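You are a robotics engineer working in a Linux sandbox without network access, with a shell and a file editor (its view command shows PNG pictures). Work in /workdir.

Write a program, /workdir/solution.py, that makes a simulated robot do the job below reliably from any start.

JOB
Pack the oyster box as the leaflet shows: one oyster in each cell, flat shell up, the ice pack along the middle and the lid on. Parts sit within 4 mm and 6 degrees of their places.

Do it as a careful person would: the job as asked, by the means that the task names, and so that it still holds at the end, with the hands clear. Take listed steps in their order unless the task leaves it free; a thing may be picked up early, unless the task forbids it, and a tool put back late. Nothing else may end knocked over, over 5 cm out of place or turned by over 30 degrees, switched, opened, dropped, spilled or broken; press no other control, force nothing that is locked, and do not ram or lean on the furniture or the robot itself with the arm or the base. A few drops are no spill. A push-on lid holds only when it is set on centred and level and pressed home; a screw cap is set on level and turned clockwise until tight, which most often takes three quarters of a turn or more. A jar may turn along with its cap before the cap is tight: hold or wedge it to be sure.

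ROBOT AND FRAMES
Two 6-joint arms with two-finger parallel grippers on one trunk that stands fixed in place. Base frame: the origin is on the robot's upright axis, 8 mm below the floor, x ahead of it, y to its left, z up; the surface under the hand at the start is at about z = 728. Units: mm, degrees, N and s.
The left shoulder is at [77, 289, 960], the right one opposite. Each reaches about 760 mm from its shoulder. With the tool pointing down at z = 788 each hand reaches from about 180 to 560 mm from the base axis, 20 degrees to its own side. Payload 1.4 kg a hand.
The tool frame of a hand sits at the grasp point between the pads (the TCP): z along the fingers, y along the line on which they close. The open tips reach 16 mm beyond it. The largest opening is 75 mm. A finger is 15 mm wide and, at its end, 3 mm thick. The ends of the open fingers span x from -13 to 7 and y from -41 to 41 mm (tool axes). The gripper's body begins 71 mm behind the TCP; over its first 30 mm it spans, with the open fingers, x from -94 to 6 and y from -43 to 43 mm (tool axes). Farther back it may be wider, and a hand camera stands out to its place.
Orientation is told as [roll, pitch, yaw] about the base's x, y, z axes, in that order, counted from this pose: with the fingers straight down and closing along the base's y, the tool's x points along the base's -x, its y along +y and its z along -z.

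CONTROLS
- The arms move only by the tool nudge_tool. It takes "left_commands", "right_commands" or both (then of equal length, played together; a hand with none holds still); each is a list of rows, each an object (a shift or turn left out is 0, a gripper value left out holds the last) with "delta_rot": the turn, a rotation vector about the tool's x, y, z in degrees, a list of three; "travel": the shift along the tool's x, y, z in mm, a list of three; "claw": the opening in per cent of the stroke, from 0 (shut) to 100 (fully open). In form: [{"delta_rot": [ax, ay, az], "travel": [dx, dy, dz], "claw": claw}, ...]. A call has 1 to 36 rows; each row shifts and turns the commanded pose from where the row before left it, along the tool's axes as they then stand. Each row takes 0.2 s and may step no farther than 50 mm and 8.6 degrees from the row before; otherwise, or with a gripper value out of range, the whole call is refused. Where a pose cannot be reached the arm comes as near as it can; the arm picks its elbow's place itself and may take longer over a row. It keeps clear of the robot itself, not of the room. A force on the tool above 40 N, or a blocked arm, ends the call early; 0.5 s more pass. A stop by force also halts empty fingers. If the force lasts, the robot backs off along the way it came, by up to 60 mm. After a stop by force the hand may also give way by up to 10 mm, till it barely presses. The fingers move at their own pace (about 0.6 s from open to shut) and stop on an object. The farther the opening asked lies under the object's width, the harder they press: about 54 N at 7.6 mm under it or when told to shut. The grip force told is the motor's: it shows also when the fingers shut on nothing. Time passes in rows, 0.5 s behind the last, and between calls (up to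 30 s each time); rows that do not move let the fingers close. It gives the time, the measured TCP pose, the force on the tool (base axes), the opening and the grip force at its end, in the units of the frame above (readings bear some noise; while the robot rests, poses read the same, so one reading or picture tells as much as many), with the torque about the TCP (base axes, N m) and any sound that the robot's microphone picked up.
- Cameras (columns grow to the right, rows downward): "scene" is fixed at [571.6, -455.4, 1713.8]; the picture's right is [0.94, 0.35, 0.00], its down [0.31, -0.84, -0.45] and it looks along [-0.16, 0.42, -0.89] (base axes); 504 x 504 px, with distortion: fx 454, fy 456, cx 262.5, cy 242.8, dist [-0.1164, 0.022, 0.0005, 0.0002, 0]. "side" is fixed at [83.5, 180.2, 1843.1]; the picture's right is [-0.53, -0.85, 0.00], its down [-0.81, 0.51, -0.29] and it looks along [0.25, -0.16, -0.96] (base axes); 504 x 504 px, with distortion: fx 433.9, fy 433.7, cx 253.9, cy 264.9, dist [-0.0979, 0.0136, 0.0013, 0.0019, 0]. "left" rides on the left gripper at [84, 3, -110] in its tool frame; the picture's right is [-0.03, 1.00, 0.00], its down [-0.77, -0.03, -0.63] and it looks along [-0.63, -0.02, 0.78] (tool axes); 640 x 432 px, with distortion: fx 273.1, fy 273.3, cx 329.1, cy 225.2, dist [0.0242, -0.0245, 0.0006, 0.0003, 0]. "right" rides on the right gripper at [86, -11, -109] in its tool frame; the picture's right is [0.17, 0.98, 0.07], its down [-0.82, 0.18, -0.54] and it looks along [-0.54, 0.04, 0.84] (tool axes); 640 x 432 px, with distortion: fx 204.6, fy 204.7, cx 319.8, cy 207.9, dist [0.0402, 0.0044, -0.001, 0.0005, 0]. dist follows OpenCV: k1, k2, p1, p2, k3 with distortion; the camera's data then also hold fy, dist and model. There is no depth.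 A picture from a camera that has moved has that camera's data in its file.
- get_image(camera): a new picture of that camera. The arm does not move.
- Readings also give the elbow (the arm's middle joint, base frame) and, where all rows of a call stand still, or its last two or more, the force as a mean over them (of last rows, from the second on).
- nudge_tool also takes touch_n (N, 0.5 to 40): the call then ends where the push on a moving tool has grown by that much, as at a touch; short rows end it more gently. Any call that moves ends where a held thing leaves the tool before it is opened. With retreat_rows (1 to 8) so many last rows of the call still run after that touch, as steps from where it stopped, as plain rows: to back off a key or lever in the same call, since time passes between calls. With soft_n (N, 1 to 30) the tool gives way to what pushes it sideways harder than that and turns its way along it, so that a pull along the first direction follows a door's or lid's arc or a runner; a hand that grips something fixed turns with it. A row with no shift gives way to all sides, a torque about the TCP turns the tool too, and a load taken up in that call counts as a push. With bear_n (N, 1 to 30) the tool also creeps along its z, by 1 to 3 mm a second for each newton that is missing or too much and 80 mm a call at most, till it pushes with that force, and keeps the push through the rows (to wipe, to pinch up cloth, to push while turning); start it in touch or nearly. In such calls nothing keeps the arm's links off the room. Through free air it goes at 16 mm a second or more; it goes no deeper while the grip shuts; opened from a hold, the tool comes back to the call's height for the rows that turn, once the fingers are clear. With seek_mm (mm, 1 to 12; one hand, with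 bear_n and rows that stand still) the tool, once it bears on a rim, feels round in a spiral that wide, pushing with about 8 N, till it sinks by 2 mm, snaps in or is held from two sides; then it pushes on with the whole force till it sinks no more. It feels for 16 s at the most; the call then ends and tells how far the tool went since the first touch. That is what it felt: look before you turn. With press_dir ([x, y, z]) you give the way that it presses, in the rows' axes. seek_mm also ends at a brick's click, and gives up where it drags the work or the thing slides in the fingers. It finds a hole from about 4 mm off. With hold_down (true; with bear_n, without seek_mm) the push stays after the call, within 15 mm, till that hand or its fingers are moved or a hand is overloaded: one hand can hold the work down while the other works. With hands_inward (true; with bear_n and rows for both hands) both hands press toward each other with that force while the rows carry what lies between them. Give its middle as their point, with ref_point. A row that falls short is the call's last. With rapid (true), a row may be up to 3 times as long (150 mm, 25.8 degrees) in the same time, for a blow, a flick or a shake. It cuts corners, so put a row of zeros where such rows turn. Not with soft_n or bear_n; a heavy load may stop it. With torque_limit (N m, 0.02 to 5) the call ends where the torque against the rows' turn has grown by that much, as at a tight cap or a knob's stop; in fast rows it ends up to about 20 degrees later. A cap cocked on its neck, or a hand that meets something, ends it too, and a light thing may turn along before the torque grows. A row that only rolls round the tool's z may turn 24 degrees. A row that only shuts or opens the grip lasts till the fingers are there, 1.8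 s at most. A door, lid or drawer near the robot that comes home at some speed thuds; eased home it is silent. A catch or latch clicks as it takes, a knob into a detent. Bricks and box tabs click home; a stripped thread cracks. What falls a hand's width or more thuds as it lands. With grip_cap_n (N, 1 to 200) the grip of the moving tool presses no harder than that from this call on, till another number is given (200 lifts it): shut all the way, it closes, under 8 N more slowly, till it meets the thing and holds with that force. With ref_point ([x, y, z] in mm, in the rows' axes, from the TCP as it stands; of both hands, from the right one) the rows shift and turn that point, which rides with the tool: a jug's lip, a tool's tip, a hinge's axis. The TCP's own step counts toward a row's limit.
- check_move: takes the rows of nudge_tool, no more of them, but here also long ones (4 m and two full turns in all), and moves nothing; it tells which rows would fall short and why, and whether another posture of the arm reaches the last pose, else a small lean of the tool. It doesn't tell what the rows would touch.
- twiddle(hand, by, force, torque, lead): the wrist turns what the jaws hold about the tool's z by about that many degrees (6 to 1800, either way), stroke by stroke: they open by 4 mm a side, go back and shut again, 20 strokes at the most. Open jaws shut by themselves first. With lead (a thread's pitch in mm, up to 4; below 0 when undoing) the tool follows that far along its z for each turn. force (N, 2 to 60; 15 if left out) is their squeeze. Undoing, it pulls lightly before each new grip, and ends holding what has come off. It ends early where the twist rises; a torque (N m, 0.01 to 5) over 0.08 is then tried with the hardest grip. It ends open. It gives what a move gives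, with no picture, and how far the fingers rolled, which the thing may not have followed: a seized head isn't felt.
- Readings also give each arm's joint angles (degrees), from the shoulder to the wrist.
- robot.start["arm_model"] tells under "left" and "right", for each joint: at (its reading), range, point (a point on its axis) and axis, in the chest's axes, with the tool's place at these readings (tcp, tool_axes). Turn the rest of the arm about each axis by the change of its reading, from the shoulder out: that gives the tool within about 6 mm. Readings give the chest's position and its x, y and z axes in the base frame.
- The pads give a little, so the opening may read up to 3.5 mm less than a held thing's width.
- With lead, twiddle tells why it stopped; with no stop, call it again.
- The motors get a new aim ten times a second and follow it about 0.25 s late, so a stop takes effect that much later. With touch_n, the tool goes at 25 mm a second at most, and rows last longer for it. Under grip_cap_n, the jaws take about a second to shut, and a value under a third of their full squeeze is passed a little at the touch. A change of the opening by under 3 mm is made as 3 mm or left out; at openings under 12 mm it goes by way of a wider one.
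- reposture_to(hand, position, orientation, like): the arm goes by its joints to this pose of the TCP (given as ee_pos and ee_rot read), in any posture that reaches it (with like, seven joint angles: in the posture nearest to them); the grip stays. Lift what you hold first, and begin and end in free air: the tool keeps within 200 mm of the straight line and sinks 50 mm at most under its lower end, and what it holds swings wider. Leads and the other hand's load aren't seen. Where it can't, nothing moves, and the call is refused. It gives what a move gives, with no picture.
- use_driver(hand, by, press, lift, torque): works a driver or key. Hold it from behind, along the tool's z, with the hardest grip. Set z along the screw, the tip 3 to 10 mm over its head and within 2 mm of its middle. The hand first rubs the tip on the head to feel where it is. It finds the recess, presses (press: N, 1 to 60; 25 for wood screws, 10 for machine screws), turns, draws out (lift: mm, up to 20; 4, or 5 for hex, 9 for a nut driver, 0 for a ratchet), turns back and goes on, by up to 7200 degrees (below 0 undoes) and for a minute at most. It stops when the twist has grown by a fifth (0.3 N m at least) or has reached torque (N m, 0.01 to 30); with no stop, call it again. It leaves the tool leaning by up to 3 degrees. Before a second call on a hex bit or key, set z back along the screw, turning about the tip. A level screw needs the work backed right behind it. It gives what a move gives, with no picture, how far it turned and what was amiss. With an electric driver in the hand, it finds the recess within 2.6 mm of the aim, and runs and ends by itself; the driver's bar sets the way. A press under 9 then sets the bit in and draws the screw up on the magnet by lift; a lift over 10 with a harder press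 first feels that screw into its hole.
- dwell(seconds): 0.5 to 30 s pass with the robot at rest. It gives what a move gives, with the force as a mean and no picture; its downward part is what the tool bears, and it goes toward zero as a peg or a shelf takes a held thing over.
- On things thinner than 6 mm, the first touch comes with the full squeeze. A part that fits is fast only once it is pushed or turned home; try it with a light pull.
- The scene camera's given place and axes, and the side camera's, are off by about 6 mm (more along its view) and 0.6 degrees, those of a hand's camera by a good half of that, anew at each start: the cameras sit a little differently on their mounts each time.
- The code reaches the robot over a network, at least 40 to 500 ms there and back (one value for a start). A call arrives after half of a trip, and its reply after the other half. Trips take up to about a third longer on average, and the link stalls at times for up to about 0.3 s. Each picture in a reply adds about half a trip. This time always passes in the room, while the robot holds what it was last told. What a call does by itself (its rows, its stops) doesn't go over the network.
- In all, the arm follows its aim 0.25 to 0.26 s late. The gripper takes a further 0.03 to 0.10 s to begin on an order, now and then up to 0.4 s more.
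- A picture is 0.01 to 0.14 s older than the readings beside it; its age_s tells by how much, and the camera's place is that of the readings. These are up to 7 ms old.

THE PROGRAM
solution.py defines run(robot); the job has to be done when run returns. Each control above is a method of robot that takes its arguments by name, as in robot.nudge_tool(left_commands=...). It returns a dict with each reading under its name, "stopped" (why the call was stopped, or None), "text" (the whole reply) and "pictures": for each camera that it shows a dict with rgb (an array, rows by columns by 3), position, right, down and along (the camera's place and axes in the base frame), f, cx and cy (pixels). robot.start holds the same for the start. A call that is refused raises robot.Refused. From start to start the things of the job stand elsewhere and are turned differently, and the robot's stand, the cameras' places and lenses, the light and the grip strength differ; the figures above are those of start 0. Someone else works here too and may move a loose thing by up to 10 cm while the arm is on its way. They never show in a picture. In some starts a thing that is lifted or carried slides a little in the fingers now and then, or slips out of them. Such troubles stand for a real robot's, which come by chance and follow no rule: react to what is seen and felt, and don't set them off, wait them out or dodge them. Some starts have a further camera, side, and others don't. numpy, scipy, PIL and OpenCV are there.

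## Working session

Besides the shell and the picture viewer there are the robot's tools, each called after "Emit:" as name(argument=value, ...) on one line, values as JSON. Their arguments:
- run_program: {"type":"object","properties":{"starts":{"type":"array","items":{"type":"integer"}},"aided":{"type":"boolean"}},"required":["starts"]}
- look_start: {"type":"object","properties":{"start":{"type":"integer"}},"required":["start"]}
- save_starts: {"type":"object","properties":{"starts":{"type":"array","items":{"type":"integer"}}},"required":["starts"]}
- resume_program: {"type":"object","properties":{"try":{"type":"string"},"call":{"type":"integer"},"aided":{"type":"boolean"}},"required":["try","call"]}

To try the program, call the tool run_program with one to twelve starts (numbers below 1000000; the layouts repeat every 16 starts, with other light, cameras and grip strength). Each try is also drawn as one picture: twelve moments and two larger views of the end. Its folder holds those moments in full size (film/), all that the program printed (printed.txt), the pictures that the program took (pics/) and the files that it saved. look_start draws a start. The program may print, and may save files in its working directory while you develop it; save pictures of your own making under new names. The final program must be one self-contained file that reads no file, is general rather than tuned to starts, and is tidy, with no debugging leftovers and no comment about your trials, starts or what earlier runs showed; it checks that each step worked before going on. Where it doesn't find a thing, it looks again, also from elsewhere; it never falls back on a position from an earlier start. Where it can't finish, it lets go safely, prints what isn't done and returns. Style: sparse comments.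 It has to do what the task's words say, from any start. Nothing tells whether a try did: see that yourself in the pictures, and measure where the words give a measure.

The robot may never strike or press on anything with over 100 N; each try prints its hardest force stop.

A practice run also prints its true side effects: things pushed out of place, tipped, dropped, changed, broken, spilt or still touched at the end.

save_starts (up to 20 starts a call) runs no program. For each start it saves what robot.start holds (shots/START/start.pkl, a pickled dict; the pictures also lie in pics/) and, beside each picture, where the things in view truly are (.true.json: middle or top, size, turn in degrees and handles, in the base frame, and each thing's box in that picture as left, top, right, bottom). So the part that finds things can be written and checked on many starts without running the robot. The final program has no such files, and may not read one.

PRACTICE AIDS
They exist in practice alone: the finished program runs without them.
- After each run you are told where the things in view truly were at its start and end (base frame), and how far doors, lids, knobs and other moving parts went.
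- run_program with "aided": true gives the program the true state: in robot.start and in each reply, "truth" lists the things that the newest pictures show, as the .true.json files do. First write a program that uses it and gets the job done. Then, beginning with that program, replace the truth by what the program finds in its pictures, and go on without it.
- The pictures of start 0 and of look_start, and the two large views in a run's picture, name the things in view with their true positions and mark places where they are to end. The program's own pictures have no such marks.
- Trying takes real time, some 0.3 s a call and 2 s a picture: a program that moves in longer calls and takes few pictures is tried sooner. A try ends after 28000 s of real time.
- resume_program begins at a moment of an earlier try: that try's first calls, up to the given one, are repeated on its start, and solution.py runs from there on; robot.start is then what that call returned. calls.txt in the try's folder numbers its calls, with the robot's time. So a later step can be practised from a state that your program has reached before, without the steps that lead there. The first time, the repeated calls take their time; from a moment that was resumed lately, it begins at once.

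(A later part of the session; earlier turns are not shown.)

```bash
cd /workdir; cat src/06_search.py src/07_arm.py
```

```text
# ---------------------------------------------------------------- finding things

WORK_AREA = (0, -520), (950, 800)


def covers(corners, points, margin=0.0):
    """Whether the points lie, seen from above, this far within the hull of the corners."""
    sides = ConvexHull(corners[:, :2]).equations
    return np.max(points[..., :2] @ sides[:, :2].T + sides[:, 2], -1) < -margin


def outlines(corners, poses):
    """Points round the hull of the corners as seen from above, for each of these poses."""
    ring = corners[ConvexHull(corners[:, :2]).vertices]
    points = np.vstack([np.linspace(a, b, int(np.linalg.norm(b - a) / 18) + 1, endpoint=False)
                        for a, b in zip(ring, np.roll(ring, 1, 0))])
    return points @ np.swapaxes(poses[..., :3, :3], -1, -2) + poses[..., None, :3, 3]


class Area:
    """A grid over a piece of the table."""

    def __init__(self, low, high, step=3.0):
        self.low, self.step = np.array(low[:2], float), step
        self.grid = np.dstack(np.meshgrid(*[np.arange(a, b, step) for a, b in zip(low[:2], high)], indexing="ij"))

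    def colours(self, views, kind, height, screens=(), beyond=0.0):
        """How well each point at this height looks like the kind from all sides; NaN where it is not seen."""
        points = np.c_[self.grid.reshape(-1, 2), np.full(self.grid.size // 2, height)]
        total, count = np.zeros((2, len(points)))
        for view in views:
            pixels = view.project(points)
            seen = view.contains(pixels)
            seen[seen] = ~hidden(view.eye, points[seen] + beyond * (points[seen] - view.eye), [*screens, TRUNK])
            total[seen] += (0.1 + 0.9 * likeness(kind, sample(view.rgb, pixels[seen]))) ** -0.5
            count += seen
        return np.where(count > 0, (count / np.maximum(total, 1)) ** 2, np.nan).reshape(self.grid.shape[:2])

    def likely_poses(self, part, views, scene, count):
        """Poses, as high and as tilted as the part's own, at which its footprint suits the colours best."""
        start = shift(*-part.middle[:2]) @ part.pose
        corners = apply(start, part.shape.corners)
        radii = np.linalg.norm(corners[:, :2], axis=1)
        height = corners[np.argmax(radii + 0.01 * corners[:, 2]), 2] - 2
        colours = self.colours(views, part.kind, height, scene, 0.5 if "divider" in part.kind else 0)
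        colours = np.nan_to_num(colours - 0.5, nan=-0.25).astype(np.float32)
        half = int((radii.max() + 16) / self.step)
        cells = (np.indices((2 * half + 1,) * 2).transpose(1, 2, 0) - half) * self.step
        best, best_yaw = np.full(colours.shape, -1.0), np.zeros(colours.shape)
        for yaw in np.arange(0, 360 if part.kind == "oyster" else 180, 1.5 * self.step / radii.max() / DEG):
            sides = ConvexHull(apply(turn_z(yaw), corners)[:, :2]).equations
            distance = np.max(cells @ sides[:, :2].T + sides[:, 2], -1)
            inside, around = (distance < 0) & (distance > -20), (distance > 3) & (distance < 13)
            score = cv2.filter2D(colours, -1, inside / inside.sum() - 0.7 * around / around.sum(), borderType=0)
            best, best_yaw = np.maximum(score, best), np.where(score > best, yaw, best_yaw)
        poses = []
        for _ in range(count):
            cell = np.unravel_index(best.argmax(), best.shape)
            poses.append(shift(*self.grid[cell]) @ turn_z(best_yaw[cell]) @ start)
            away = (self.grid - self.grid[cell]) @ turn_z(best_yaw[cell])[:2, :2]
            best[np.all(np.abs(away) < np.maximum(0.3 * np.ptp(corners[:, :2], axis=0), 12), -1)] = -1
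        return poses


def fit_twin(part, pose, views, scene, spread, tries, riders=()):
    """A twin of the part, fitted from this pose on, and its fit."""
    twin, *twins = map(copy, (part, *riders))
    twin.move(pose, twins)
    return twin, recognise(twin, views, scene, spread, tries, twins)


def fit_twice(part, pose, views, scene, spread, riders):
    """Like fit_twin, with a second, wider try in case the first one took the wrong edges."""
    twin, fit = fit_twin(part, pose, views, scene, spread, 150, riders)
    if fit.share < 0.9:
        second = fit_twin(part, twin.pose, views, scene, np.multiply(spread, level(1.5, 1.5, 1.5, 1, 1)), 150, riders)
        if merit(second[1]) > merit(fit) + 0.04:
            return second
    return twin, fit


def best_fit(part, poses, views, scene, spread, tries=24, riders=()):
    """Tries the part at each pose; gives the twin that fits best, and its fit."""
    best = part, Fit(0.0, 0.0)
    for pose in poses:
        twin, fit = fit_twin(part, pose, views, scene, spread, tries, riders)
        if merit(fit) > merit(best[1]) and not any(map(twin.overlaps, scene)):
            best = twin, fit
    return best


def merit(fit):
    return fit.share * fit.length / (fit.length + 20)


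def convincing(part, fit):
    return fit.share > (0.62 if part.kind == "box" or overturned(part.pose) else 0.72) and fit.length > 25


def level(along, across, yaw, height=0.01, tilt=0.01):
    """The doubt about the pose of a thing that stands about level."""
    return along, across, height, tilt, tilt, yaw


class Table:
    """What is known of the things."""

    def __init__(self):
        self.height, self.scale, self.parts = 720.0, 1.0, []
        self.surely_top = None

    def resize(self, height, scale):
        for part in self.parts:
            part.pose = raised(part.pose, height - self.height)
            part.resize(scale)
        self.height, self.scale = height, scale

    def new(self, kind, height=0.0):
        part = Part(kind, self.scale, shift(z=self.height + height))
        if kind == "ice pack":
            part.shadow_top = self.height + 8
        return part

    def every(self, kind):
        return [part for part in self.parts if kind in part.kind]

    def the(self, kind):
        return self.every(kind)[0]

    def without(self, *parts):
        return [part for part in self.parts if part not in parts]

    def riders(self, holder):
        """The things that stand in the box or in the block."""
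        top = {"box": RIM - 4, "block": BLOCK_PLATE + 6}.get(holder.kind, -np.inf) * self.scale
        return [part for part in self.without(holder)
                if part.pose[2, 3] - holder.pose[2, 3] < top and covers(holder.corners, part.middle)]

    def floor(self, points):
        """The height of the level surface beneath each point."""
        floors = {"box": FLOOR * self.scale, "block": BLOCK_PLATE * self.scale, "pan": ICE_LEVEL,
                  "lid": LID_TOP * self.scale}
        return self.height + np.max([floors.get(part.kind, 0) * covers(part.corners, points) for part in self.parts], 0)

    def set_down(self, part, pose):
        """The pose in which the part comes to rest on whatever lies beneath it there."""
        pose = levelled(pose, 0)
        foot = outlines(part.shape.corners[part.shape.corners[:, 2] < 9], pose)
        foot[:, 2] = self.floor(foot)
        edges = np.vstack([apply(other.pose, other.shape.surface) for other in self.parts if other.kind != "leaflet"])
        planes = ConvexHull(np.vstack([foot, edges[covers(foot, edges, 3)], pose[:3, 3]])).equations
        planes = planes[planes[:, 2] > 0.01]
        heights = -(planes[:, :2] @ pose[:2, 3] + planes[:, 3]) / planes[:, 2]
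        tilt = np.cross(UP, planes[heights.argmin(), :3]) / DEG
        return from_twist([*pose[:2, 3], heights.min(), *tilt]) @ turn_z(yaw_of(pose))

    def lacking(self, *parts):
        rest = copy(self)
        rest.parts = self.without(*parts)
        return rest

    def search(self, part, riders, views):
        """Looks for a part around where it was last; gives the twin that fits best, and its fit."""
        rest, area = self.lacking(part, *riders), Area(part.middle - 200, part.middle + 200)
        poses = [pose for height in (FLOOR, DIVIDER_TOP)
                 for pose in area.likely_poses(self.new(part.kind, height), views, rest.parts, 4)]
        if part.kind == "oyster":
            poses = [pose @ turn_z(yaw) for pose in poses for yaw in (-15, 15, 165, 195)]
        else:
            poses = [pose @ turn_z(180 * (pose[:3, 0] @ part.pose[:3, 0] < 0)) for pose in poses]
        yaw = 400 / part.shape.radius
        flat = [part.pose] + [levelled(pose, rest.floor(pose[:3, 3])) for pose in poses]
        rough = best_fit(part, flat, views, rest.parts, level(5, 5, yaw), 40, riders)[0]
        best = fit_twice(part, rough.pose, views, rest.parts, level(4, 4, yaw / 2), riders)
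        if part.kind in ("oyster", "ice pack", "lid"):
            poses += [part.pose, best[0].pose]
            for doubt in level(9, 9, 1.5 * yaw, 5, yaw), level(3, 3, yaw / 2, 2, yaw / 2):
                propped = best_fit(part, [rest.set_down(part, pose) for pose in poses], views, rest.parts, doubt, 150)
                poses = [propped[0].pose]
            if merit(propped[1]) > merit(best[1]) + 0.03 and (propped[1].share > 1 or not part.pattern):
                best = propped
        if part.pattern and best[1].share < 1:
            poses = [pose if overturned(pose) else pose @ on_flat_shell(self.scale) for pose in flat]
            rough = best_fit(part, poses, views, rest.parts, level(5, 5, yaw), 40)[0]
            other = fit_twice(part, rough.pose, views, rest.parts, level(3, 3, yaw / 2, 1, 1), riders)
            if merit(other[1]) > merit(best[1]) - 0.03:
                best = other
        return best

    def add(self, part, fit):
        if merit(fit) < 0.55:
            raise Trouble(f"the {part.kind} was not found")
        self.parts.append(part)

    def find_lid(self, views):
        """The lid also tells the table's height and the size of the things."""
        found = []
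        for self.scale in np.arange(0.91, 1.08, 0.02):
            lid = self.new("lid")
            poses = Area(*WORK_AREA, 5).likely_poses(lid, views, [], 3)
            found.append((best_fit(lid, poses, views, [], level(6, 6, 2, 8, 0.5)), self.scale))
        (lid, fit), self.scale = max(found, key=lambda entry: merit(entry[0][1]))
        lid.pose = shift(*lid.pose[:3, 3]) @ turn_z(yaw_of(lid.pose))
        self.height = lid.pose[2, 3]
        self.add(lid, fit)

    def find(self, kind, views):
        part = self.new(kind)
        poses = Area(*WORK_AREA).likely_poses(part, views, self.parts, 3)
        self.add(*best_fit(part, poses, views, self.parts, level(5, 5, 2), 40))

    def find_leaflet(self, views):
        part = self.new("leaflet")
        poses = Area((450, -300), (1000, 700), 10).likely_poses(part, views, self.parts, 3)
        facing = [pose @ turn_z(180 * (pose[0, 1] < 0)) for pose in poses]
        self.add(*best_fit(part, facing, views, self.parts, level(15, 15, 4), 40))

    def find_dividers(self, views):
        """The three dividers and their block. The long one may stand beside the block."""
        group, rows = self.new("dividers", BLOCK_PLATE * self.scale), []
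        for pose, yaw in itertools.product(Area(*WORK_AREA, 5).likely_poses(group, views, self.parts, 3), (0, 180)):
            row = [Part(kind, self.scale, pose @ turn_z(yaw) @ shift(y=slot * BLOCK_PITCH * self.scale))
                   for kind, slot in (("long divider", -1), ("short divider", 0), ("short divider", 1))]
            total = 0
            for k, part in enumerate(row):
                beside_block = [part.pose @ shift(0, -12, -BLOCK_PLATE * self.scale)] * (k == 0)
                row[k], fit = best_fit(part, [part.pose] + beside_block, views, self.parts + row[:k] + row[k + 1:],
                                       level(10, 6, 3), 60)
                total += merit(fit)
            rows.append((total, row))
        row = max(rows, key=lambda entry: entry[0])[1]
        return row + [Part("block", self.scale, raised(row[1].pose, -BLOCK_PLATE * self.scale))]

    def add_dividers(self, views):
        self.parts += self.find_dividers(views)
        for part in self.parts[-4:]:
            if merit(align(part, views, self.parts, level(5, 2, 1))) < 0.55 and part.kind != "block":
                raise Trouble(f"the {part.kind} was not found")

    def find_oysters(self, views):
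        part = self.new("oyster", ICE_LEVEL)
        found = [best_fit(part, [pose @ turn_z(yaw) for yaw in (-15, 15, 165, 195)], views, self.parts, level(4, 4, 10))
                 for pose in Area(*WORK_AREA, 4).likely_poses(part, views, self.parts, 14)]
        for part, fit in sorted(found, key=lambda entry: -merit(entry[1])):
            if len(self.every("oyster")) < len(CELLS) and not any(map(part.overlaps, self.parts)):
                self.add(part, fit)
        if len(self.every("oyster")) < len(CELLS):
            raise Trouble("not all oysters were found")

    def study_oysters(self, views):
        oysters = self.every("oyster")
        for part in oysters:
            both_ways = part.pose, part.pose @ turn_z(180)
            part.pose = best_fit(part, both_ways, views, self.without(part), level(3, 2, 4))[0].pose
        pattern = Pattern(oysters, views, self.parts)
        for part in oysters:
            part.pattern = pattern

    def find_pan(self, views, points):
        """The pan is the patch of ice around these points."""
        area = Area(points.min(0) - 150, points.max(0)[:2] + 150)
        ice = area.colours(views, "ice", self.height + ICE_LEVEL, self.without(*self.every("pan"))) > 0.45
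        for part in self.parts:
            if part.kind in ("oyster", "ice pack") and abs(part.pose[2, 3] - self.height - ICE_LEVEL) < 4:
                ice |= covers(part.corners, area.grid)
        labels = cv2.connectedComponents(cv2.morphologyEx(ice.astype(np.uint8), cv2.MORPH_OPEN, np.ones((5, 5))))[1]
        counts = np.bincount(labels[covers(points, area.grid)], minlength=2)[1:]
        (x, y), (length, width), yaw = cv2.minAreaRect(area.grid[labels == 1 + counts.argmax()].astype(np.float32))
        if not 170 < min(length, width) <= max(length, width) < 340:
            raise Trouble("the ice pan was not found")
        pan = Part("pan", 1.0, shift(x, y, self.height) @ turn_z(yaw))
        pan.shape = Shape(pan_pieces(length / 2 + 7, width / 2 + 7), 8)
        self.parts = self.without(*self.every("pan")) + [pan]


# ---------------------------------------------------------------- moving an arm

FRICTION = np.array([0.5, 0.15, 0.9, 0.75, 0.72, 0.62])
LEAST_TURN = np.array([0.35, 0.22, 0.55, 0, 0, 0])


class Arm:
    """One arm: its readings, the aim that its motors were last given, and its calibration."""

    def __init__(self, robot, side):
        self.robot, self.side = robot, side
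        self.errors, self.friction, self.gains = ERROR_MEAN.astype(float), FRICTION, np.eye(3)
        self.home = np.array([35.0 if side == "left" else -35.0, 10, 90, 70, 0, 0])
        self.q = self.reply = self.load = self.held = None
        self.read(robot.start)
        self.aim = self.q
        self.lens = View(robot.start["pictures"][side])
        self.stated_mount = self.mount = inverse(forward(side, self.q)) @ self.lens.pose
        self.camera_shape = camera_shape(self.mount[:3, 3])

    def read(self, reply):
        self.reply = reply
        roll, pitch, yaw = self.reading("ee_rot")
        q = backward(self.side, shift(*self.reading("ee_pos")) @ turn_z(yaw) @ turn_y(pitch) @ turn_x(roll) @ DOWN)
        sign = 1 if self.side == "left" else -1
        joints = (np.delete(self.reading("joint angles"), 2) - [0, 0, 0, 0, 90, 0]) * [-sign, 1, 1, 1, sign, sign]
        self.q = q if np.all(np.abs(q - joints) < 1) else joints

    def reading(self, name):
        return self.reply[f"{self.side}_{name}"]

    @property
    def gap(self):
        return self.reading("finger_gap")

    @property
    def lag(self):
        return self.aim - self.q

    @property
    def angles(self):
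        """What the motors would read here if they pulled against nothing but gravity."""
        return self.q - self.errors[1] * MOTOR_GAIN * self.lag

    @property
    def pose(self):
        return self.pose_at(self.angles)

    def pose_at(self, q):
        return true_links(self.side, self.errors, q)[-1]

    def solve(self, poses):
        """The angles at which the hand truly has these poses."""
        poses = poses @ inverse(from_twist(self.errors[3]))
        stated = faded(self.side, inverse(from_twist(self.errors[2])), backward(self.side, poses)) @ poses
        q = backward(self.side, stated) - self.errors[0]
        return q + self.errors[1] * gravity_torque(q)

    def above(self, pose, height):
        """The pose raised, and leaning outward as far as the arm needs to reach it."""
        place = shift(*raised(pose, height)[:3, 3])
        axis = unit(np.cross((place - SHOULDER[self.side])[:3, 3], UP))
        for lean in range(12):
            leaned = place @ from_twist([0, 0, 0, *lean * axis]) @ inverse(place) @ raised(pose, height)
            if joint_room(self.solve(leaned)) > 2:
                return leaned
        return raised(pose, height)

    def solids(self, q=None, gap=None):
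        """Upper arm, forearm, wrist, hand, camera and what the hand holds."""
        links = true_links(self.side, self.errors, self.angles if q is None else q)
        hand = hand_shape(int(np.clip(round(self.gap if gap is None else gap), 0, STROKE)))
        shapes = UPPER_ARM_SHAPE, FOREARM_SHAPE, WRIST_SHAPE, hand, self.camera_shape
        load = [self.load.at(links[-1] @ self.held)] if self.load else []
        return [Solid(shape, pose) for shape, pose in zip(shapes, links + links[-1:])] + load

    def resync(self):
        """Makes the aim known again by setting it to where the arm stands."""
        self.aim = self.q
        with suppress(self.robot.Refused):
            self.read(self.robot.reposture_to(hand=self.side, position=list(self.reading("ee_pos")),
                                              orientation=list(self.reading("ee_rot"))))

    def fine_steps(self, a, b):
        distance, angle = difference(forward(self.side, a), forward(self.side, b))
        return [b] if distance < 48 and angle < 8.4 else self.fine_steps(a, (a + b) / 2) + self.fine_steps((a + b) / 2, b)

    def send(self, path, gap=None, touching=False):
        path = [q for a, b in zip([self.aim, *path], path) for q in self.fine_steps(a, b)]
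        for first in range(0, len(path), 36):
            piece = path[first:first + 36]
            poses = [forward(self.side, q) for q in [self.aim] + piece]
            twists = [to_twist(inverse(a) @ b).tolist() for a, b in zip(poses, poses[1:])]
            rows = [{"travel": twist[:3], "delta_rot": twist[3:]} for twist in twists]
            if gap is not None:
                rows[0]["claw"] = float(np.clip(100 * gap / STROKE, 0, 100))
            self.read(self.robot.nudge_tool(**{f"{self.side}_commands": rows}))
            self.aim, stopped = piece[-1], self.reply["stopped"]
            if stopped or "short" in self.reply["text"]:
                self.resync()
                if stopped or not touching:
                    raise Trouble(f"the {self.side} arm was stopped: {stopped or 'it fell short'}")

    def lead(self, q, way):
        """How far the aim has to run ahead of joints that turn this way (-1 to 1) against their friction."""
        load = np.abs(gravity_torque(q)) * (0, 1, 0, 0, 0, 0)
        return way * (self.friction + 0.14 * load) - 0.03 * load

    def follow(self, path, gap=None, touching=False):
        """Takes the joints through these angles."""
        path = np.array([self.angles, *path])
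        if np.min(joint_room(path[1:])) < min(0, joint_room(path[0])):
            raise Trouble(f"the {self.side} arm does not reach there")
        way, rows = np.zeros(6), []
        for before, q in zip(path, path[1:]):
            way = np.where(np.abs(q - before) > 0.08 / len(path), np.sign(q - before), way)
            rows += [before + self.lead(q, way)] * (not rows) + [q + self.lead(q, way)]
        rows += rows[-1:] * 2 + [path[-1] + self.lead(path[-1], 0)]
        if self.load:
            rows = [q + self.stretch(q, GRIPS[self.load.kind].weight * UP) for q in rows]
        self.send(np.clip(rows, JOINT_LOW - 2, JOINT_HIGH + 2), gap, touching)
        if not touching:
            self.learn((path[-1] - self.angles) * np.abs(way), way)

    def learn(self, miss, way):
        """Shares out a miss in free air between the joints' friction and a drift of the aim."""
        sway = np.linalg.inv(self.levers(self.aim)) * np.repeat((0.75, 0.1), 3)
        drift, noise = sway @ sway.T, np.diag(np.where(way, 0.09, 1))
        weighed = np.linalg.solve(drift + noise, miss)
        weighed /= max(1, np.sqrt(miss @ weighed) / 3)
        self.aim = self.aim - drift @ weighed
        self.friction = np.clip(self.friction + 0.1 * way * (noise @ weighed), FRICTION - 0.5, FRICTION + 0.5)

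    def travel(self, waypoints, step=40.0, gap=None):
        """Moves through these joint angles, easing in and out."""
        path, here = [], self.angles
        for goal in waypoints:
            count = 2
            while True:
                share = np.arange(count + 1) / count
                leg = [here + (goal - here) * s for s in share - 0.12 * np.sin(2 * np.pi * share)]
                poses = [forward(self.side, q) for q in leg]
                if np.all(np.max([difference(a, b) for a, b in zip(poses, poses[1:])], 0) < (step, 8.2)):
                    break
                count += 1 + count // 8
            path, here = path + leg[1:], goal
        self.follow(path, gap)

    def levers(self, q):
        """How the hand shifts and turns, in the base's axes, per degree of each joint."""
        pose = self.pose_at(q)
        twists = np.array([to_twist(inverse(pose) @ self.pose_at(q + step)) * 100 for step in 0.01 * np.eye(6)])
        return block_diag(pose[:3, :3], pose[:3, :3]) @ twists.T

    def steer(self, pose, step=8.0, gap=None, touching=False):
        """Moves the hand in a straight line. The wrist stands in for turns too small for the heavy joints."""
        start, path = self.angles, self.solve(np.array(between(self.pose, pose, step, 3)))
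        if np.isnan(path).any():
            raise Trouble(f"the {self.side} arm does not reach there")
        stay = np.abs(path - start).max(0) < LEAST_TURN
        levers = np.diag([1, 1, 0.4, 0.7, 0.7, 3]) @ self.levers(path[-1])
        instead = np.linalg.lstsq(levers[:, 3:], levers @ ((path[-1] - start) * stay), rcond=None)[0]
        path[:, 3:] += np.linspace(0, instead, len(path) + 1)[1:]
        self.follow(np.where(stay, start, path), gap, touching)

    def settle(self, pose, tolerance, rounds, touching=False):
        """Repeats a move until the hand is there, asking for a little less each time."""
        for tolerance in tolerance * 1.15 ** np.arange(rounds):
            miss = np.linalg.norm([*(self.pose - pose)[:3, 3], 1.5 * yaw_of(self.pose @ inverse(pose))])
            if miss < tolerance and difference(self.pose, pose)[1] < 1.5:
                break
            self.steer(pose, 6, touching=touching)

    def expect_down_at(self, pose, tolerance):
        if (self.pose - pose)[2, 3] > tolerance:
            self.send([self.angles])
            raise Trouble(f"the {self.side} hand came down on something")

    def stretch(self, q, force):
        return force @ self.levers(q)[:3] / (1000 * DEG) * (1 / MOTOR_GAIN + self.errors[1])

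    def straining(self, q, force):
        """The aim at which the hand, if it is held at these angles, pushes with this force."""
        stretch = self.stretch(q, force)
        return np.clip(q + stretch + self.lead(q, np.clip(stretch, -1, 1)), JOINT_LOW - 2, JOINT_HIGH + 2)

    def press(self, force):
        for shares in (0.15, 0.3, 0.5, 0.7, 0.9, 1, 1, 1), (0.6, 0.3, 0, 0):
            self.send([self.straining(self.angles, share * force) for share in shares], touching=True)

    def set_gap(self, gap):
        self.send([self.aim], gap)

    def loosen(self, gap):
        """Opens the fingers from a hold, short of wedging them between two walls; tells whether there was room."""
        held = self.gap
        self.set_gap(gap)
        if self.gap < min(gap, STROKE - 5) - 0.8:
            gap = self.gap - 0.7
            self.set_gap(0)
            if gap < held + 1.5:
                return False
            self.set_gap(gap)
        return True

    def picture(self):
        view = View(self.robot.get_image(camera=self.side)["pictures"][self.side])
        q = backward(self.side, view.pose @ inverse(self.stated_mount))
        if np.all(np.abs(q - self.q) < 3):
            self.q = q
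        view.arm, view.q, view.lag, view.pose = self, self.q, self.lag, self.pose @ self.mount
        view.rgb = cv2.transform(view.rgb, self.gains)
        return view
```

```bash
cd /workdir; cat src/08_plan.py
```

```text
# ---------------------------------------------------------------- planning

# Where the pads may take a thing and how high, its width there, the way that they close, how far the hand may lean,
# and the weight in N that it then bears.
Grip = namedtuple("Grip", "places height width yaw pitch roll weight")
GRIPS = {
    "long divider": Grip([(x, 0) for x in (0, -14, 14, -66, 66)], 28, 4, 0, 30, 8, 0),
    "short divider": Grip([(x, 0) for x in (-22, 22, -55, 55)], 28, 4, 0, 30, 8, 0),
    "oyster": Grip([(-8, 0)], 21.8, 51.5, 0, 40, 12, 0.55),
    "overturned oyster": Grip([(-8, 0)], 8.6, 51.5, 0, 45, 4, 0.55),
    "ice pack": Grip([(x, 0) for x in (0, -22, 22, -73, 73)], 11.5, 54, 0, 45, 12, 1.3),
    "lid": Grip([(x, 0) for x in (0, -15, 15)], 22.5, 15.4, 0, 30, 12, 0.8),
    "block": Grip([(x, y) for x in (-75, 75) for y in (-47, 47)], 18, 16, 90, 40, 0, 0),
    "box": Grip([(x, y) for x in (0, -41, 41, -83, 83) for y in (-105, 105)], 59, 6, 0, 30, 0, 0),
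}
PAD, TIP = (-2, 0, 7.5), [(5, 0, 14.8), (-6.7, 0, 13.4)]
Leg = namedtuple("Leg", "part arm taking holding goal strain")
STRETCHED = (-25, 48, 30, 55, -30, -105), (25, 62, 33, 80, 30, 105)


@lru_cache(None)
def all_grasps(kind, scale):
    """The hand's poses in the thing's frame as it takes it and as it then holds it, and what each costs."""
    grip, taking, holding, costs = GRIPS[kind], [], [], []
    for (x, y), yaw, pitch, roll in itertools.product(grip.places, (0, 180), range(-grip.pitch, grip.pitch + 1, 5),
                                                      range(-grip.roll, grip.roll + 1, 4)):
        hand = turn_z(grip.yaw + yaw) @ turn_y(pitch) @ DOWN @ inverse(shift(*PAD))
        higher = {"ice pack": 0.22, "oyster": -0.15, "overturned oyster": 0.45}.get(kind, 0) * abs(roll)
        place = shift(x * scale, y * scale, grip.height * scale + higher - apply(hand, TIP)[:, 2].min() - 7.3)
        if kind == "overturned oyster":
            place = inverse(on_flat_shell(scale)) @ place
        taking.append(place @ turn_x(roll) @ hand)
        holding.append(taking[-1] if "oyster" in kind or kind == "ice pack" else place @ hand)
        costs.append((pitch / 20) ** 2 + (roll / 6) ** 2 + (x / 40) ** 2)
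    return np.array(taking), np.array(holding), np.array(costs)


def grasps(part):
    """Like all_grasps, but grasps like those that have just failed cost more."""
    taking, holding, costs = all_grasps("overturned oyster" if overturned(part.pose) else part.kind, part.scale)
    for failed in part.failed_grasps:
        costs = costs + [1.5 * (max(difference(pose, failed)) < 9) for pose in taking]
    return taking, holding, costs


def room_to_trunk(arm, q, enough):
    """The robot keeps its hands well off its trunk, and goes by its readings in that."""
    pose = forward(arm.side, q)
    return min(Solid(shape, pose).clearance(TRUNK, enough + 14) for shape in (hand_shape(STROKE), arm.camera_shape)) - 14


def room(arm, q, scene, gap=None, enough=15.0):
    """The least distance between the arm, with its load, and anything else."""
    least = room_to_trunk(arm, q, enough)
    for k, (solid, margin) in enumerate(zip(arm.solids(q, gap), (10, 10, 10, 0, 3, 0))):
        for other in scene + [TRUNK] * (k > 1):
            least = min(least, solid.clearance(other, enough + margin + other.berth) - margin - other.berth)
    return least


def misfit(pose, goals):
    """How far a pose is from the nearest goal, as a share of what the job allows."""
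    return min(np.max(np.divide(difference(pose, goal), (4, 6))) for goal in goals)


def information(view, part, scene):
    """What a view would tell of a part's pose, in units of 2 mm and one degree."""
    edges = Edges(view, part, scene)
    jacobian = edges.jacobian(part.pose) * (2, 2, 2, 1, 1, 1)
    return 0.05 * jacobian.T * edges.length @ jacobian


class Planner:
    def __init__(self, arms, table):
        self.arms, self.table, self.random = arms, table, np.random.default_rng(0)

    def other(self, arm):
        return self.arms[arm is self.arms[0]]

    def things(self, *ignored):
        return self.table.without(*ignored) + [Solid(TOP_SHAPE, shift(z=self.table.height))]

    def obstacles(self, arm):
        other_arm = [Solid(solid.shape, solid.pose, 15) for solid in self.other(arm).solids()]
        return self.things(*[each.load for each in self.arms]) + other_arm

    def in_box(self, poses):
        return covers(self.table.the("box").corners, poses[..., :3, 3])

    def rise(self, poses):
        """How far a thing has to be lifted from there to be free."""
        over_rim = self.table.height + RIM * self.table.scale + 14 - poses[..., 2, 3] + OYSTER_TOP * overturned(poses)
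        return np.maximum(30, self.in_box(poses) * over_rim)

    def headroom(self, part, hand):
        """How far above its hold on a part the open hand is clear of everything."""
        tops = [other.corners[:, 2].max() for other in self.table.parts
                if other.kind != "leaflet" and covers(other.corners, hand[:3, 3], -65)]
        return max(self.rise(part.pose) + 12, max(tops, default=0) + 25 - hand[2, 3])

    def lift(self, arm):
        """The hand's pose at which the part that it has just gripped is well clear."""
        hand = arm.load.pose @ inverse(arm.held)
        poses = [arm.above(hand, self.rise(arm.load.pose) + more) for more in (0, 10, 20, 30)]
        return next((pose for pose in poses if room(arm, arm.solve(pose), self.obstacles(arm)) > 14), poses[-1])

    def lean(self, arm, goal):
        """The slight tilt of the held part at which the fingers have most room, and that room."""
        choices = []
        for roll, pitch in itertools.product(range(-4, 5, 2), range(-6, 7, 3)):
            lean = turn_x(roll) @ turn_y(pitch)
            hand = Solid(hand_shape(round(arm.gap + 6)), goal @ lean @ inverse(arm.held))
            space = min(hand.clearance(other, 3) for other in self.things(arm.load))
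            reach = min(joint_room(arm.solve(hand.pose)), 4)
            choices.append((space + reach - 0.25 * np.hypot(roll, pitch), lean, space))
        return max(choices, key=lambda choice: choice[0])[1:]

    def route(self, arm, goal, gap=None):
        """Waypoints on a free way to these joint angles."""
        scene, start = self.obstacles(arm), arm.angles
        at_ends = min(room(arm, start, scene), room(arm, goal, scene, gap))

        @lru_cache(None)
        def free(a, b, margin):
            path = np.linspace(a, b, int(np.max(np.abs(np.subtract(b, a)) / (2.5, 2.5, 3, 5, 5, 10))) + 2)
            return all(room(arm, q, scene, gap) > margin for q in path[1:])

        def lifted(q, angle):
            return [np.clip(q + (0, -angle, 0, angle, 0, 0), JOINT_LOW, JOINT_HIGH)] * (angle > 0)

        drawn_in = np.r_[(start[0] + goal[0]) / 2, 0, 100, 75, (start[4:] + goal[4:]) / 2]
        outward = [arm.solve(shift(x, 0, z) @ arm.pose) for x, z in ((30, 0), (70, 0), (70, 20), (120, 0), (120, 30))]
        ways_out = [[]] + [[q] for q in outward if joint_room(q) > 0]
        for margin, clear, middle, (first, last) in itertools.product(
                (at_ends - 3, min(at_ends, 7) - 3), ways_out, ([], [drawn_in], [arm.home]),
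                sorted(itertools.product((0, 6, 14, 26), repeat=2), key=sum)):
            waypoints = clear + lifted([start, *clear][-1], first) + middle + lifted(goal, last) + [goal]
            if all(free(tuple(a), tuple(b), margin) for a, b in zip([start] + waypoints, waypoints)):
                return waypoints
        raise Trouble(f"there is no free way for the {arm.side} arm")

    def viewpoint(self, arms, parts, known=(), keep_clear=(), stretched=False):
        """The arm and the joint angles whose picture would add most to the known views of these parts."""
        choices = []
        for arm in arms:
            scene = self.obstacles(arm) + [Solid(solid.shape, solid.pose, 15) for solid in keep_clear]
            screens = self.table.parts + self.other(arm).solids()[:5] + [TRUNK]
            before = [np.eye(6) + sum(information(view, part, screens) for view in known) for part in parts]
            postures = self.random.uniform(*STRETCHED, (400, 6)) if stretched else self.postures_facing(arm, parts[0].middle)
            for q in itertools.islice((q for q in postures if room(arm, q, scene, enough=30) > 28), 50):
                view = copy(arm.lens)
                view.pose = arm.pose_at(q) @ arm.mount
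                gain = sum(np.linalg.slogdet(old + information(view, part, screens))[1] - np.linalg.slogdet(old)[1]
                           for old, part in zip(before, parts))
                choices.append((gain / len(parts) - np.abs(q - arm.q).max() / 200, arm, q))
        if not choices:
            raise Trouble(f"no hand can look at the {parts[0].kind}")
        return max(choices, key=lambda choice: choice[0])[1:]

    def postures_facing(self, arm, point, count=3000):
        """Joint angles at which the camera faces the point, the nearest first."""
        poses = np.tile(np.eye(4), (count, 1, 1))
        angles = self.random.uniform(-1, 1, (count, 3)) * (180, 35, 35)
        poses[:, :3, :3] = Rotation.from_euler("zyx", angles, degrees=True).as_matrix() @ DOWN[:3, :3]
        rays = unit(self.random.uniform((-0.45, -0.4, 1), (0.45, -0.05, 1), (count, 3)))
        sights = apply(arm.mount, rays * np.linspace(190, 550, count)[:, None])
        poses[:, :3, 3] = point - np.einsum("nij,nj->ni", poses[:, :3, :3], sights)
        q = arm.solve(poses)
        return q[(joint_room(q) > 2) & (poses[:, 2, 3] > self.table.height + 100)]

    def opening(self, arm, part, pose):
        """The finger gap that leaves as much room to the part as to its neighbours."""
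        width, q, scene = GRIPS[part.kind].width * self.table.scale, arm.solve(pose), self.things(part)[:-1]
        if joint_room(q) < 0:
            raise Trouble(f"the {arm.side} arm does not reach there")
        gaps = np.minimum(width + np.arange(4, 25, 2), STROKE)
        return max(gaps, key=lambda gap: min((gap - width) / 2, round(room(arm, q, scene, gap)) + 2))

    def relay_spots(self, part):
        """Poses on the ice or on the table at which a thing may be put down to be taken anew."""
        grid = Area((200, -300), (640, 300), 20).grid.reshape(-1, 2)
        spots = np.array([shift(x, y, self.table.height) for x, y in grid[covers(self.table.surely_top, grid, 30)]])
        spots = (spots[:, None] @ [turn_z(yaw) for yaw in range(0, 360, 20)]).reshape(-1, 4, 4)
        for other in self.table.without(part):
            near = np.flatnonzero(covers(other.corners, spots[:, :3, 3], -part.shape.radius - 10))
            points = outlines(part.shape.corners, spots[near])
            on_ice = covers(other.corners, points, 10).all(1) & (other.kind == "pan")
            spots[near[on_ice], 2, 3] += ICE_LEVEL
            spots = np.delete(spots, near[covers(other.corners, points, -10).any(1) & ~on_ice], 0)
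        return spots[self.random.permutation(len(spots))[:1200]]

    def reach_costs(self, part, poses, hands):
        """For each pose of a part, each arm and each grasp: how near the joints come to their limits."""
        low = poses[:, None] @ hands
        high = raised(low, 55 if "divider" in part.kind and self.in_box(poses).all() else 35)
        spare = np.stack([np.minimum(joint_room(arm.solve(low)), joint_room(arm.solve(high))) for arm in self.arms], 1)
        return np.where(spare > 3, 12 / np.maximum(spare, 3), np.inf)

    def assignment(self, parts, slots):
        """The least cost of giving each part a slot, and the pairs, the easiest first. A slot is a list of poses."""
        taking, holding, costs = all_grasps(parts[0].kind, self.table.scale)
        starts = self.reach_costs(parts[0], np.array([part.pose for part in parts]), taking) + costs
        goals = self.table.the("box").pose @ slots
        ends = np.array([self.reach_costs(parts[0], poses, holding).min(0) for poses in goals])
        totals = np.minimum((starts[:, None] + ends).min((2, 3)), 8 + np.minimum((ends + costs).min((1, 2)), 50))
        in_the_way = np.array([self.in_box(part.pose) for part in parts])
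        totals += (0.1 * np.minimum(starts.min((1, 2)), 50) - 100 * in_the_way)[:, None]
        totals -= 100 * np.array([[misfit(part.pose, poses) < 5 for poses in goals] for part in parts])
        pairs = sorted(zip(*linear_sum_assignment(totals)), key=lambda pair: totals[pair])
        return sum(totals[pair] for pair in pairs), [(parts[i], slots[j]) for i, j in pairs]

    def upending(self, oyster, hands):
        """The stations at which an oyster, stood on one end and let go, tips onto its cupped shell."""
        stands = [shift(42 * end * oyster.scale) @ turn_y(tilt * end) @ shift(*-oyster.scale * np.r_[42 * end, 0, OYSTER_RIM])
                  for end in (1, -1) for tilt in (75, 84)]
        poses = (self.relay_spots(oyster)[:400, None] @ stands).reshape(-1, 4, 4)
        slant = np.arccos(-poses[:, 2, :3] @ hands[:, :3, 2].T) / DEG
        costs = np.where(slant < 61, (slant / 30) ** 2 - 12 * poses[:, 2, 2, None], np.inf)
        return Stations(self, oyster, poses, hands, costs[:, None])

    def carry(self, part, goals):
        """The next carry that brings the part toward one of the goals, if there is one."""
        taking, holding, costs = grasps(part)
        if part.kind == "ice pack":
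            costs = np.where(np.abs(holding[:, 0, 3]) < 36, costs, np.inf)
        start = Stations(self, part, [part.pose], taking, costs)
        end = self.upending(part, holding) if overturned(part.pose) else Stations(self, part, goals, holding)
        total, leg = self.choose([start, end])
        if total > 10 and part.kind in ("oyster", "ice pack") and len(spots := self.relay_spots(part)):
            detour = 6 + 3 * (part.kind == "oyster") * (spots[:, 2, 3, None, None] < self.table.height + 1)
            if overturned(part.pose):
                spots = spots @ on_flat_shell(part.scale)
            relay = Stations(self, part, spots, holding, detour), Stations(self, part, spots, taking, costs)
            total, leg = min((total, leg), self.choose([start, *relay, end]), key=lambda choice: choice[0])
        return leg

    def choose(self, plan):
        """The least cost of going by these stations, and the first leg of that way."""
        while all(stations.costs.size for stations in plan):
            total, picks = cheapest(plan)
            if total == np.inf:
                break
            if all([stations.checked(index) for stations, index in picks]):
                (start, first), (end, (place, arm, grasp)) = picks[:2]
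                return total, Leg(start.part, self.arms[arm], start.hands[grasp], end.hands[grasp], end.poses[place],
                                  start.costs[first])
        return np.inf, None

    def ease(self, part, poses):
        """The cost of the best grasp of the part at each pose, whatever is in the way."""
        taking, _, costs = grasps(part)
        easy = costs < 3.5
        return Stations(self, part, poses, taking[easy], costs[easy]).costs.min((1, 2))

    def slides(self, part, reach, *ignored):
        """Straight ways on which the part can slide over the table: four poses on each, and what each costs."""
        steps = np.arange(-reach, reach + 1, 12)
        moves = np.array(list(itertools.product(steps, steps, range(-24, 25, 8))))
        moves = moves[covers(self.table.surely_top, part.pose[:3, 3] + moves, 8)]
        moves = moves[np.linalg.norm(moves[:, :2], axis=1) < 1.2 * reach]
        ways = np.array([[shift(share * x, share * y) @ part.pose @ turn_z(share * yaw)
                          for share in (0.25, 0.5, 0.75, 1)] for x, y, yaw in moves])
        free = np.ones(len(ways), bool)
        for other in self.table.without(part, *self.table.riders(part), *ignored):
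            if part.clearance(other, 2 * reach) < 1.5 * reach:
                for k, margin in ((3, 9), (2, 6), (1, 3), (0, 0)):
                    free[free] = ~covers(other.corners, outlines(self.bulk(part), ways[free, k]), -margin).any(1)
        return ways[free], np.linalg.norm(moves[free] / (40, 40, 15), axis=1)

    def bulk(self, part):
        return apply(inverse(part.pose), np.vstack([each.corners for each in (part, *self.table.riders(part))]))

    def slide(self, part, goals, extra, *ignored):
        taking, holding, costs = grasps(part)
        return self.choose([Stations(self, part, [part.pose], taking, costs, ignored),
                            Stations(self, part, goals, holding, extra[:, None, None], ignored)])[1]

    def box_slide(self):
        """A short slide of the box that makes its far cells much easier to reach, if there is one."""
        box, oyster = self.table.the("box"), self.table.the("oyster")
        ways, costs = self.slides(box, 36)
        poses = np.vstack([[box.pose], ways[:, -1]])
        cells = [shift(*np.multiply((x, y, FLOOR), box.scale)) @ turn_z(90) for x, y in CELLS]
        strain = np.minimum(np.max([self.ease(oyster, poses @ cell) for cell in cells], 0), 8)
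        extra = 3 * (strain[1:] - strain[0]) + costs
        return self.slide(box, poses[1:], np.where((extra < -1.5) & (costs < 1.5), extra, np.inf))

    def slides_into_reach(self, part):
        """The slides that bring a part nearer: of its block if it stands in one, and of the lid if that is in the way."""
        lid, block = self.table.the("lid"), self.table.the("block")
        if self.ease(part, [part.pose]) < 3.5:
            return []
        if part.kind in ("lid", "ice pack") and part.pose[2, 3] < self.table.height + 5:
            ways, costs = self.slides(part, 156)
            leg = self.slide(part, ways[:, -1], costs + 3 * self.ease(part, ways[:, -1]))
            return [leg] if leg else []
        if part not in self.table.riders(block):
            return []
        ways, costs = self.slides(block, 180, lid)
        for rider in self.table.riders(block)[::-1]:
            costs = costs + 1.5 * self.ease(rider, ways[:, -1] @ inverse(block.pose) @ rider.pose)
            ways, costs = ways[costs < np.inf], costs[costs < np.inf]
        lid_ways, lid_costs = self.slides(lid, 132)
        lid_goals = np.vstack([[lid.pose], lid_ways[:, -1]])
        lid_costs = np.r_[0, 2 + lid_costs + self.ease(lid, lid_goals[1:]) / 2]
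        best = np.inf, []
        for k in np.argsort(costs)[:800]:
            swept = np.vstack([apply(pose, self.bulk(block)) for pose in ways[k, 1:]])
            extra = np.where(covers(swept, outlines(lid.shape.corners, lid_goals), -9).any(1), np.inf, lid_costs)
            if costs[k] + extra.min() < best[0]:
                legs = [self.slide(lid, lid_goals[[extra.argmin()]], np.zeros(1))] if extra.argmin() else []
                legs.append(self.slide(block, ways[[k], -1], np.zeros(1), lid))
                best = (costs[k] + extra.min(), legs) if all(legs) else best
        return best[1]


class Stations:
    """Poses of a part, with the cost of each arm's grasps there. Collisions are checked only when it matters."""

    def __init__(self, planner, part, poses, hands, extra=0.0, ignored=()):
        self.arms, self.scene = planner.arms, planner.things(part, *ignored)
        self.part, self.poses, self.hands, self.done = part, np.reshape(poses, (-1, 4, 4)), hands, set()
        batches = np.array_split(self.poses, len(poses) // 100 + 1)
        self.costs = extra + np.vstack([planner.reach_costs(part, batch, hands) for batch in batches])

    def checked(self, index):
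        """Whether this cost was final already; if not, it is now."""
        if index in self.done:
            return True
        self.done.add(index)
        arm, gap = self.arms[index[1]], GRIPS[self.part.kind].width * self.part.scale + 6
        hand = self.poses[index[0]] @ self.hands[index[2]]
        space = min(room(arm, arm.solve(hand), self.scene, gap, 6), room_to_trunk(arm, arm.solve(raised(hand, 35)), 6))
        self.costs[index] += 10 / (space + 4) if space > -3.2 else np.inf
        return False


def cheapest(plan):
    """The least cost of a plan of one or two carries, and the entry that it uses at each of its stations."""
    def least(costs):
        return np.unravel_index(costs.argmin(), costs.shape)

    first = plan[0].costs + plan[1].costs
    if len(plan) == 2:
        index = least(first)
        return first[index], list(zip(plan, [(0, *index[1:]), index]))
    second = plan[2].costs + plan[3].costs.min(0)
    totals = first.min((1, 2)) + second.min((1, 2))
    spot = totals.argmin()
    down, up = least(first[spot]), least(second[spot])
    goal = plan[3].costs[:, up[0], up[1]].argmin()
    return totals[spot], list(zip(plan, [(0, *down), (spot, *down), (spot, *up), (goal, *up)]))
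```

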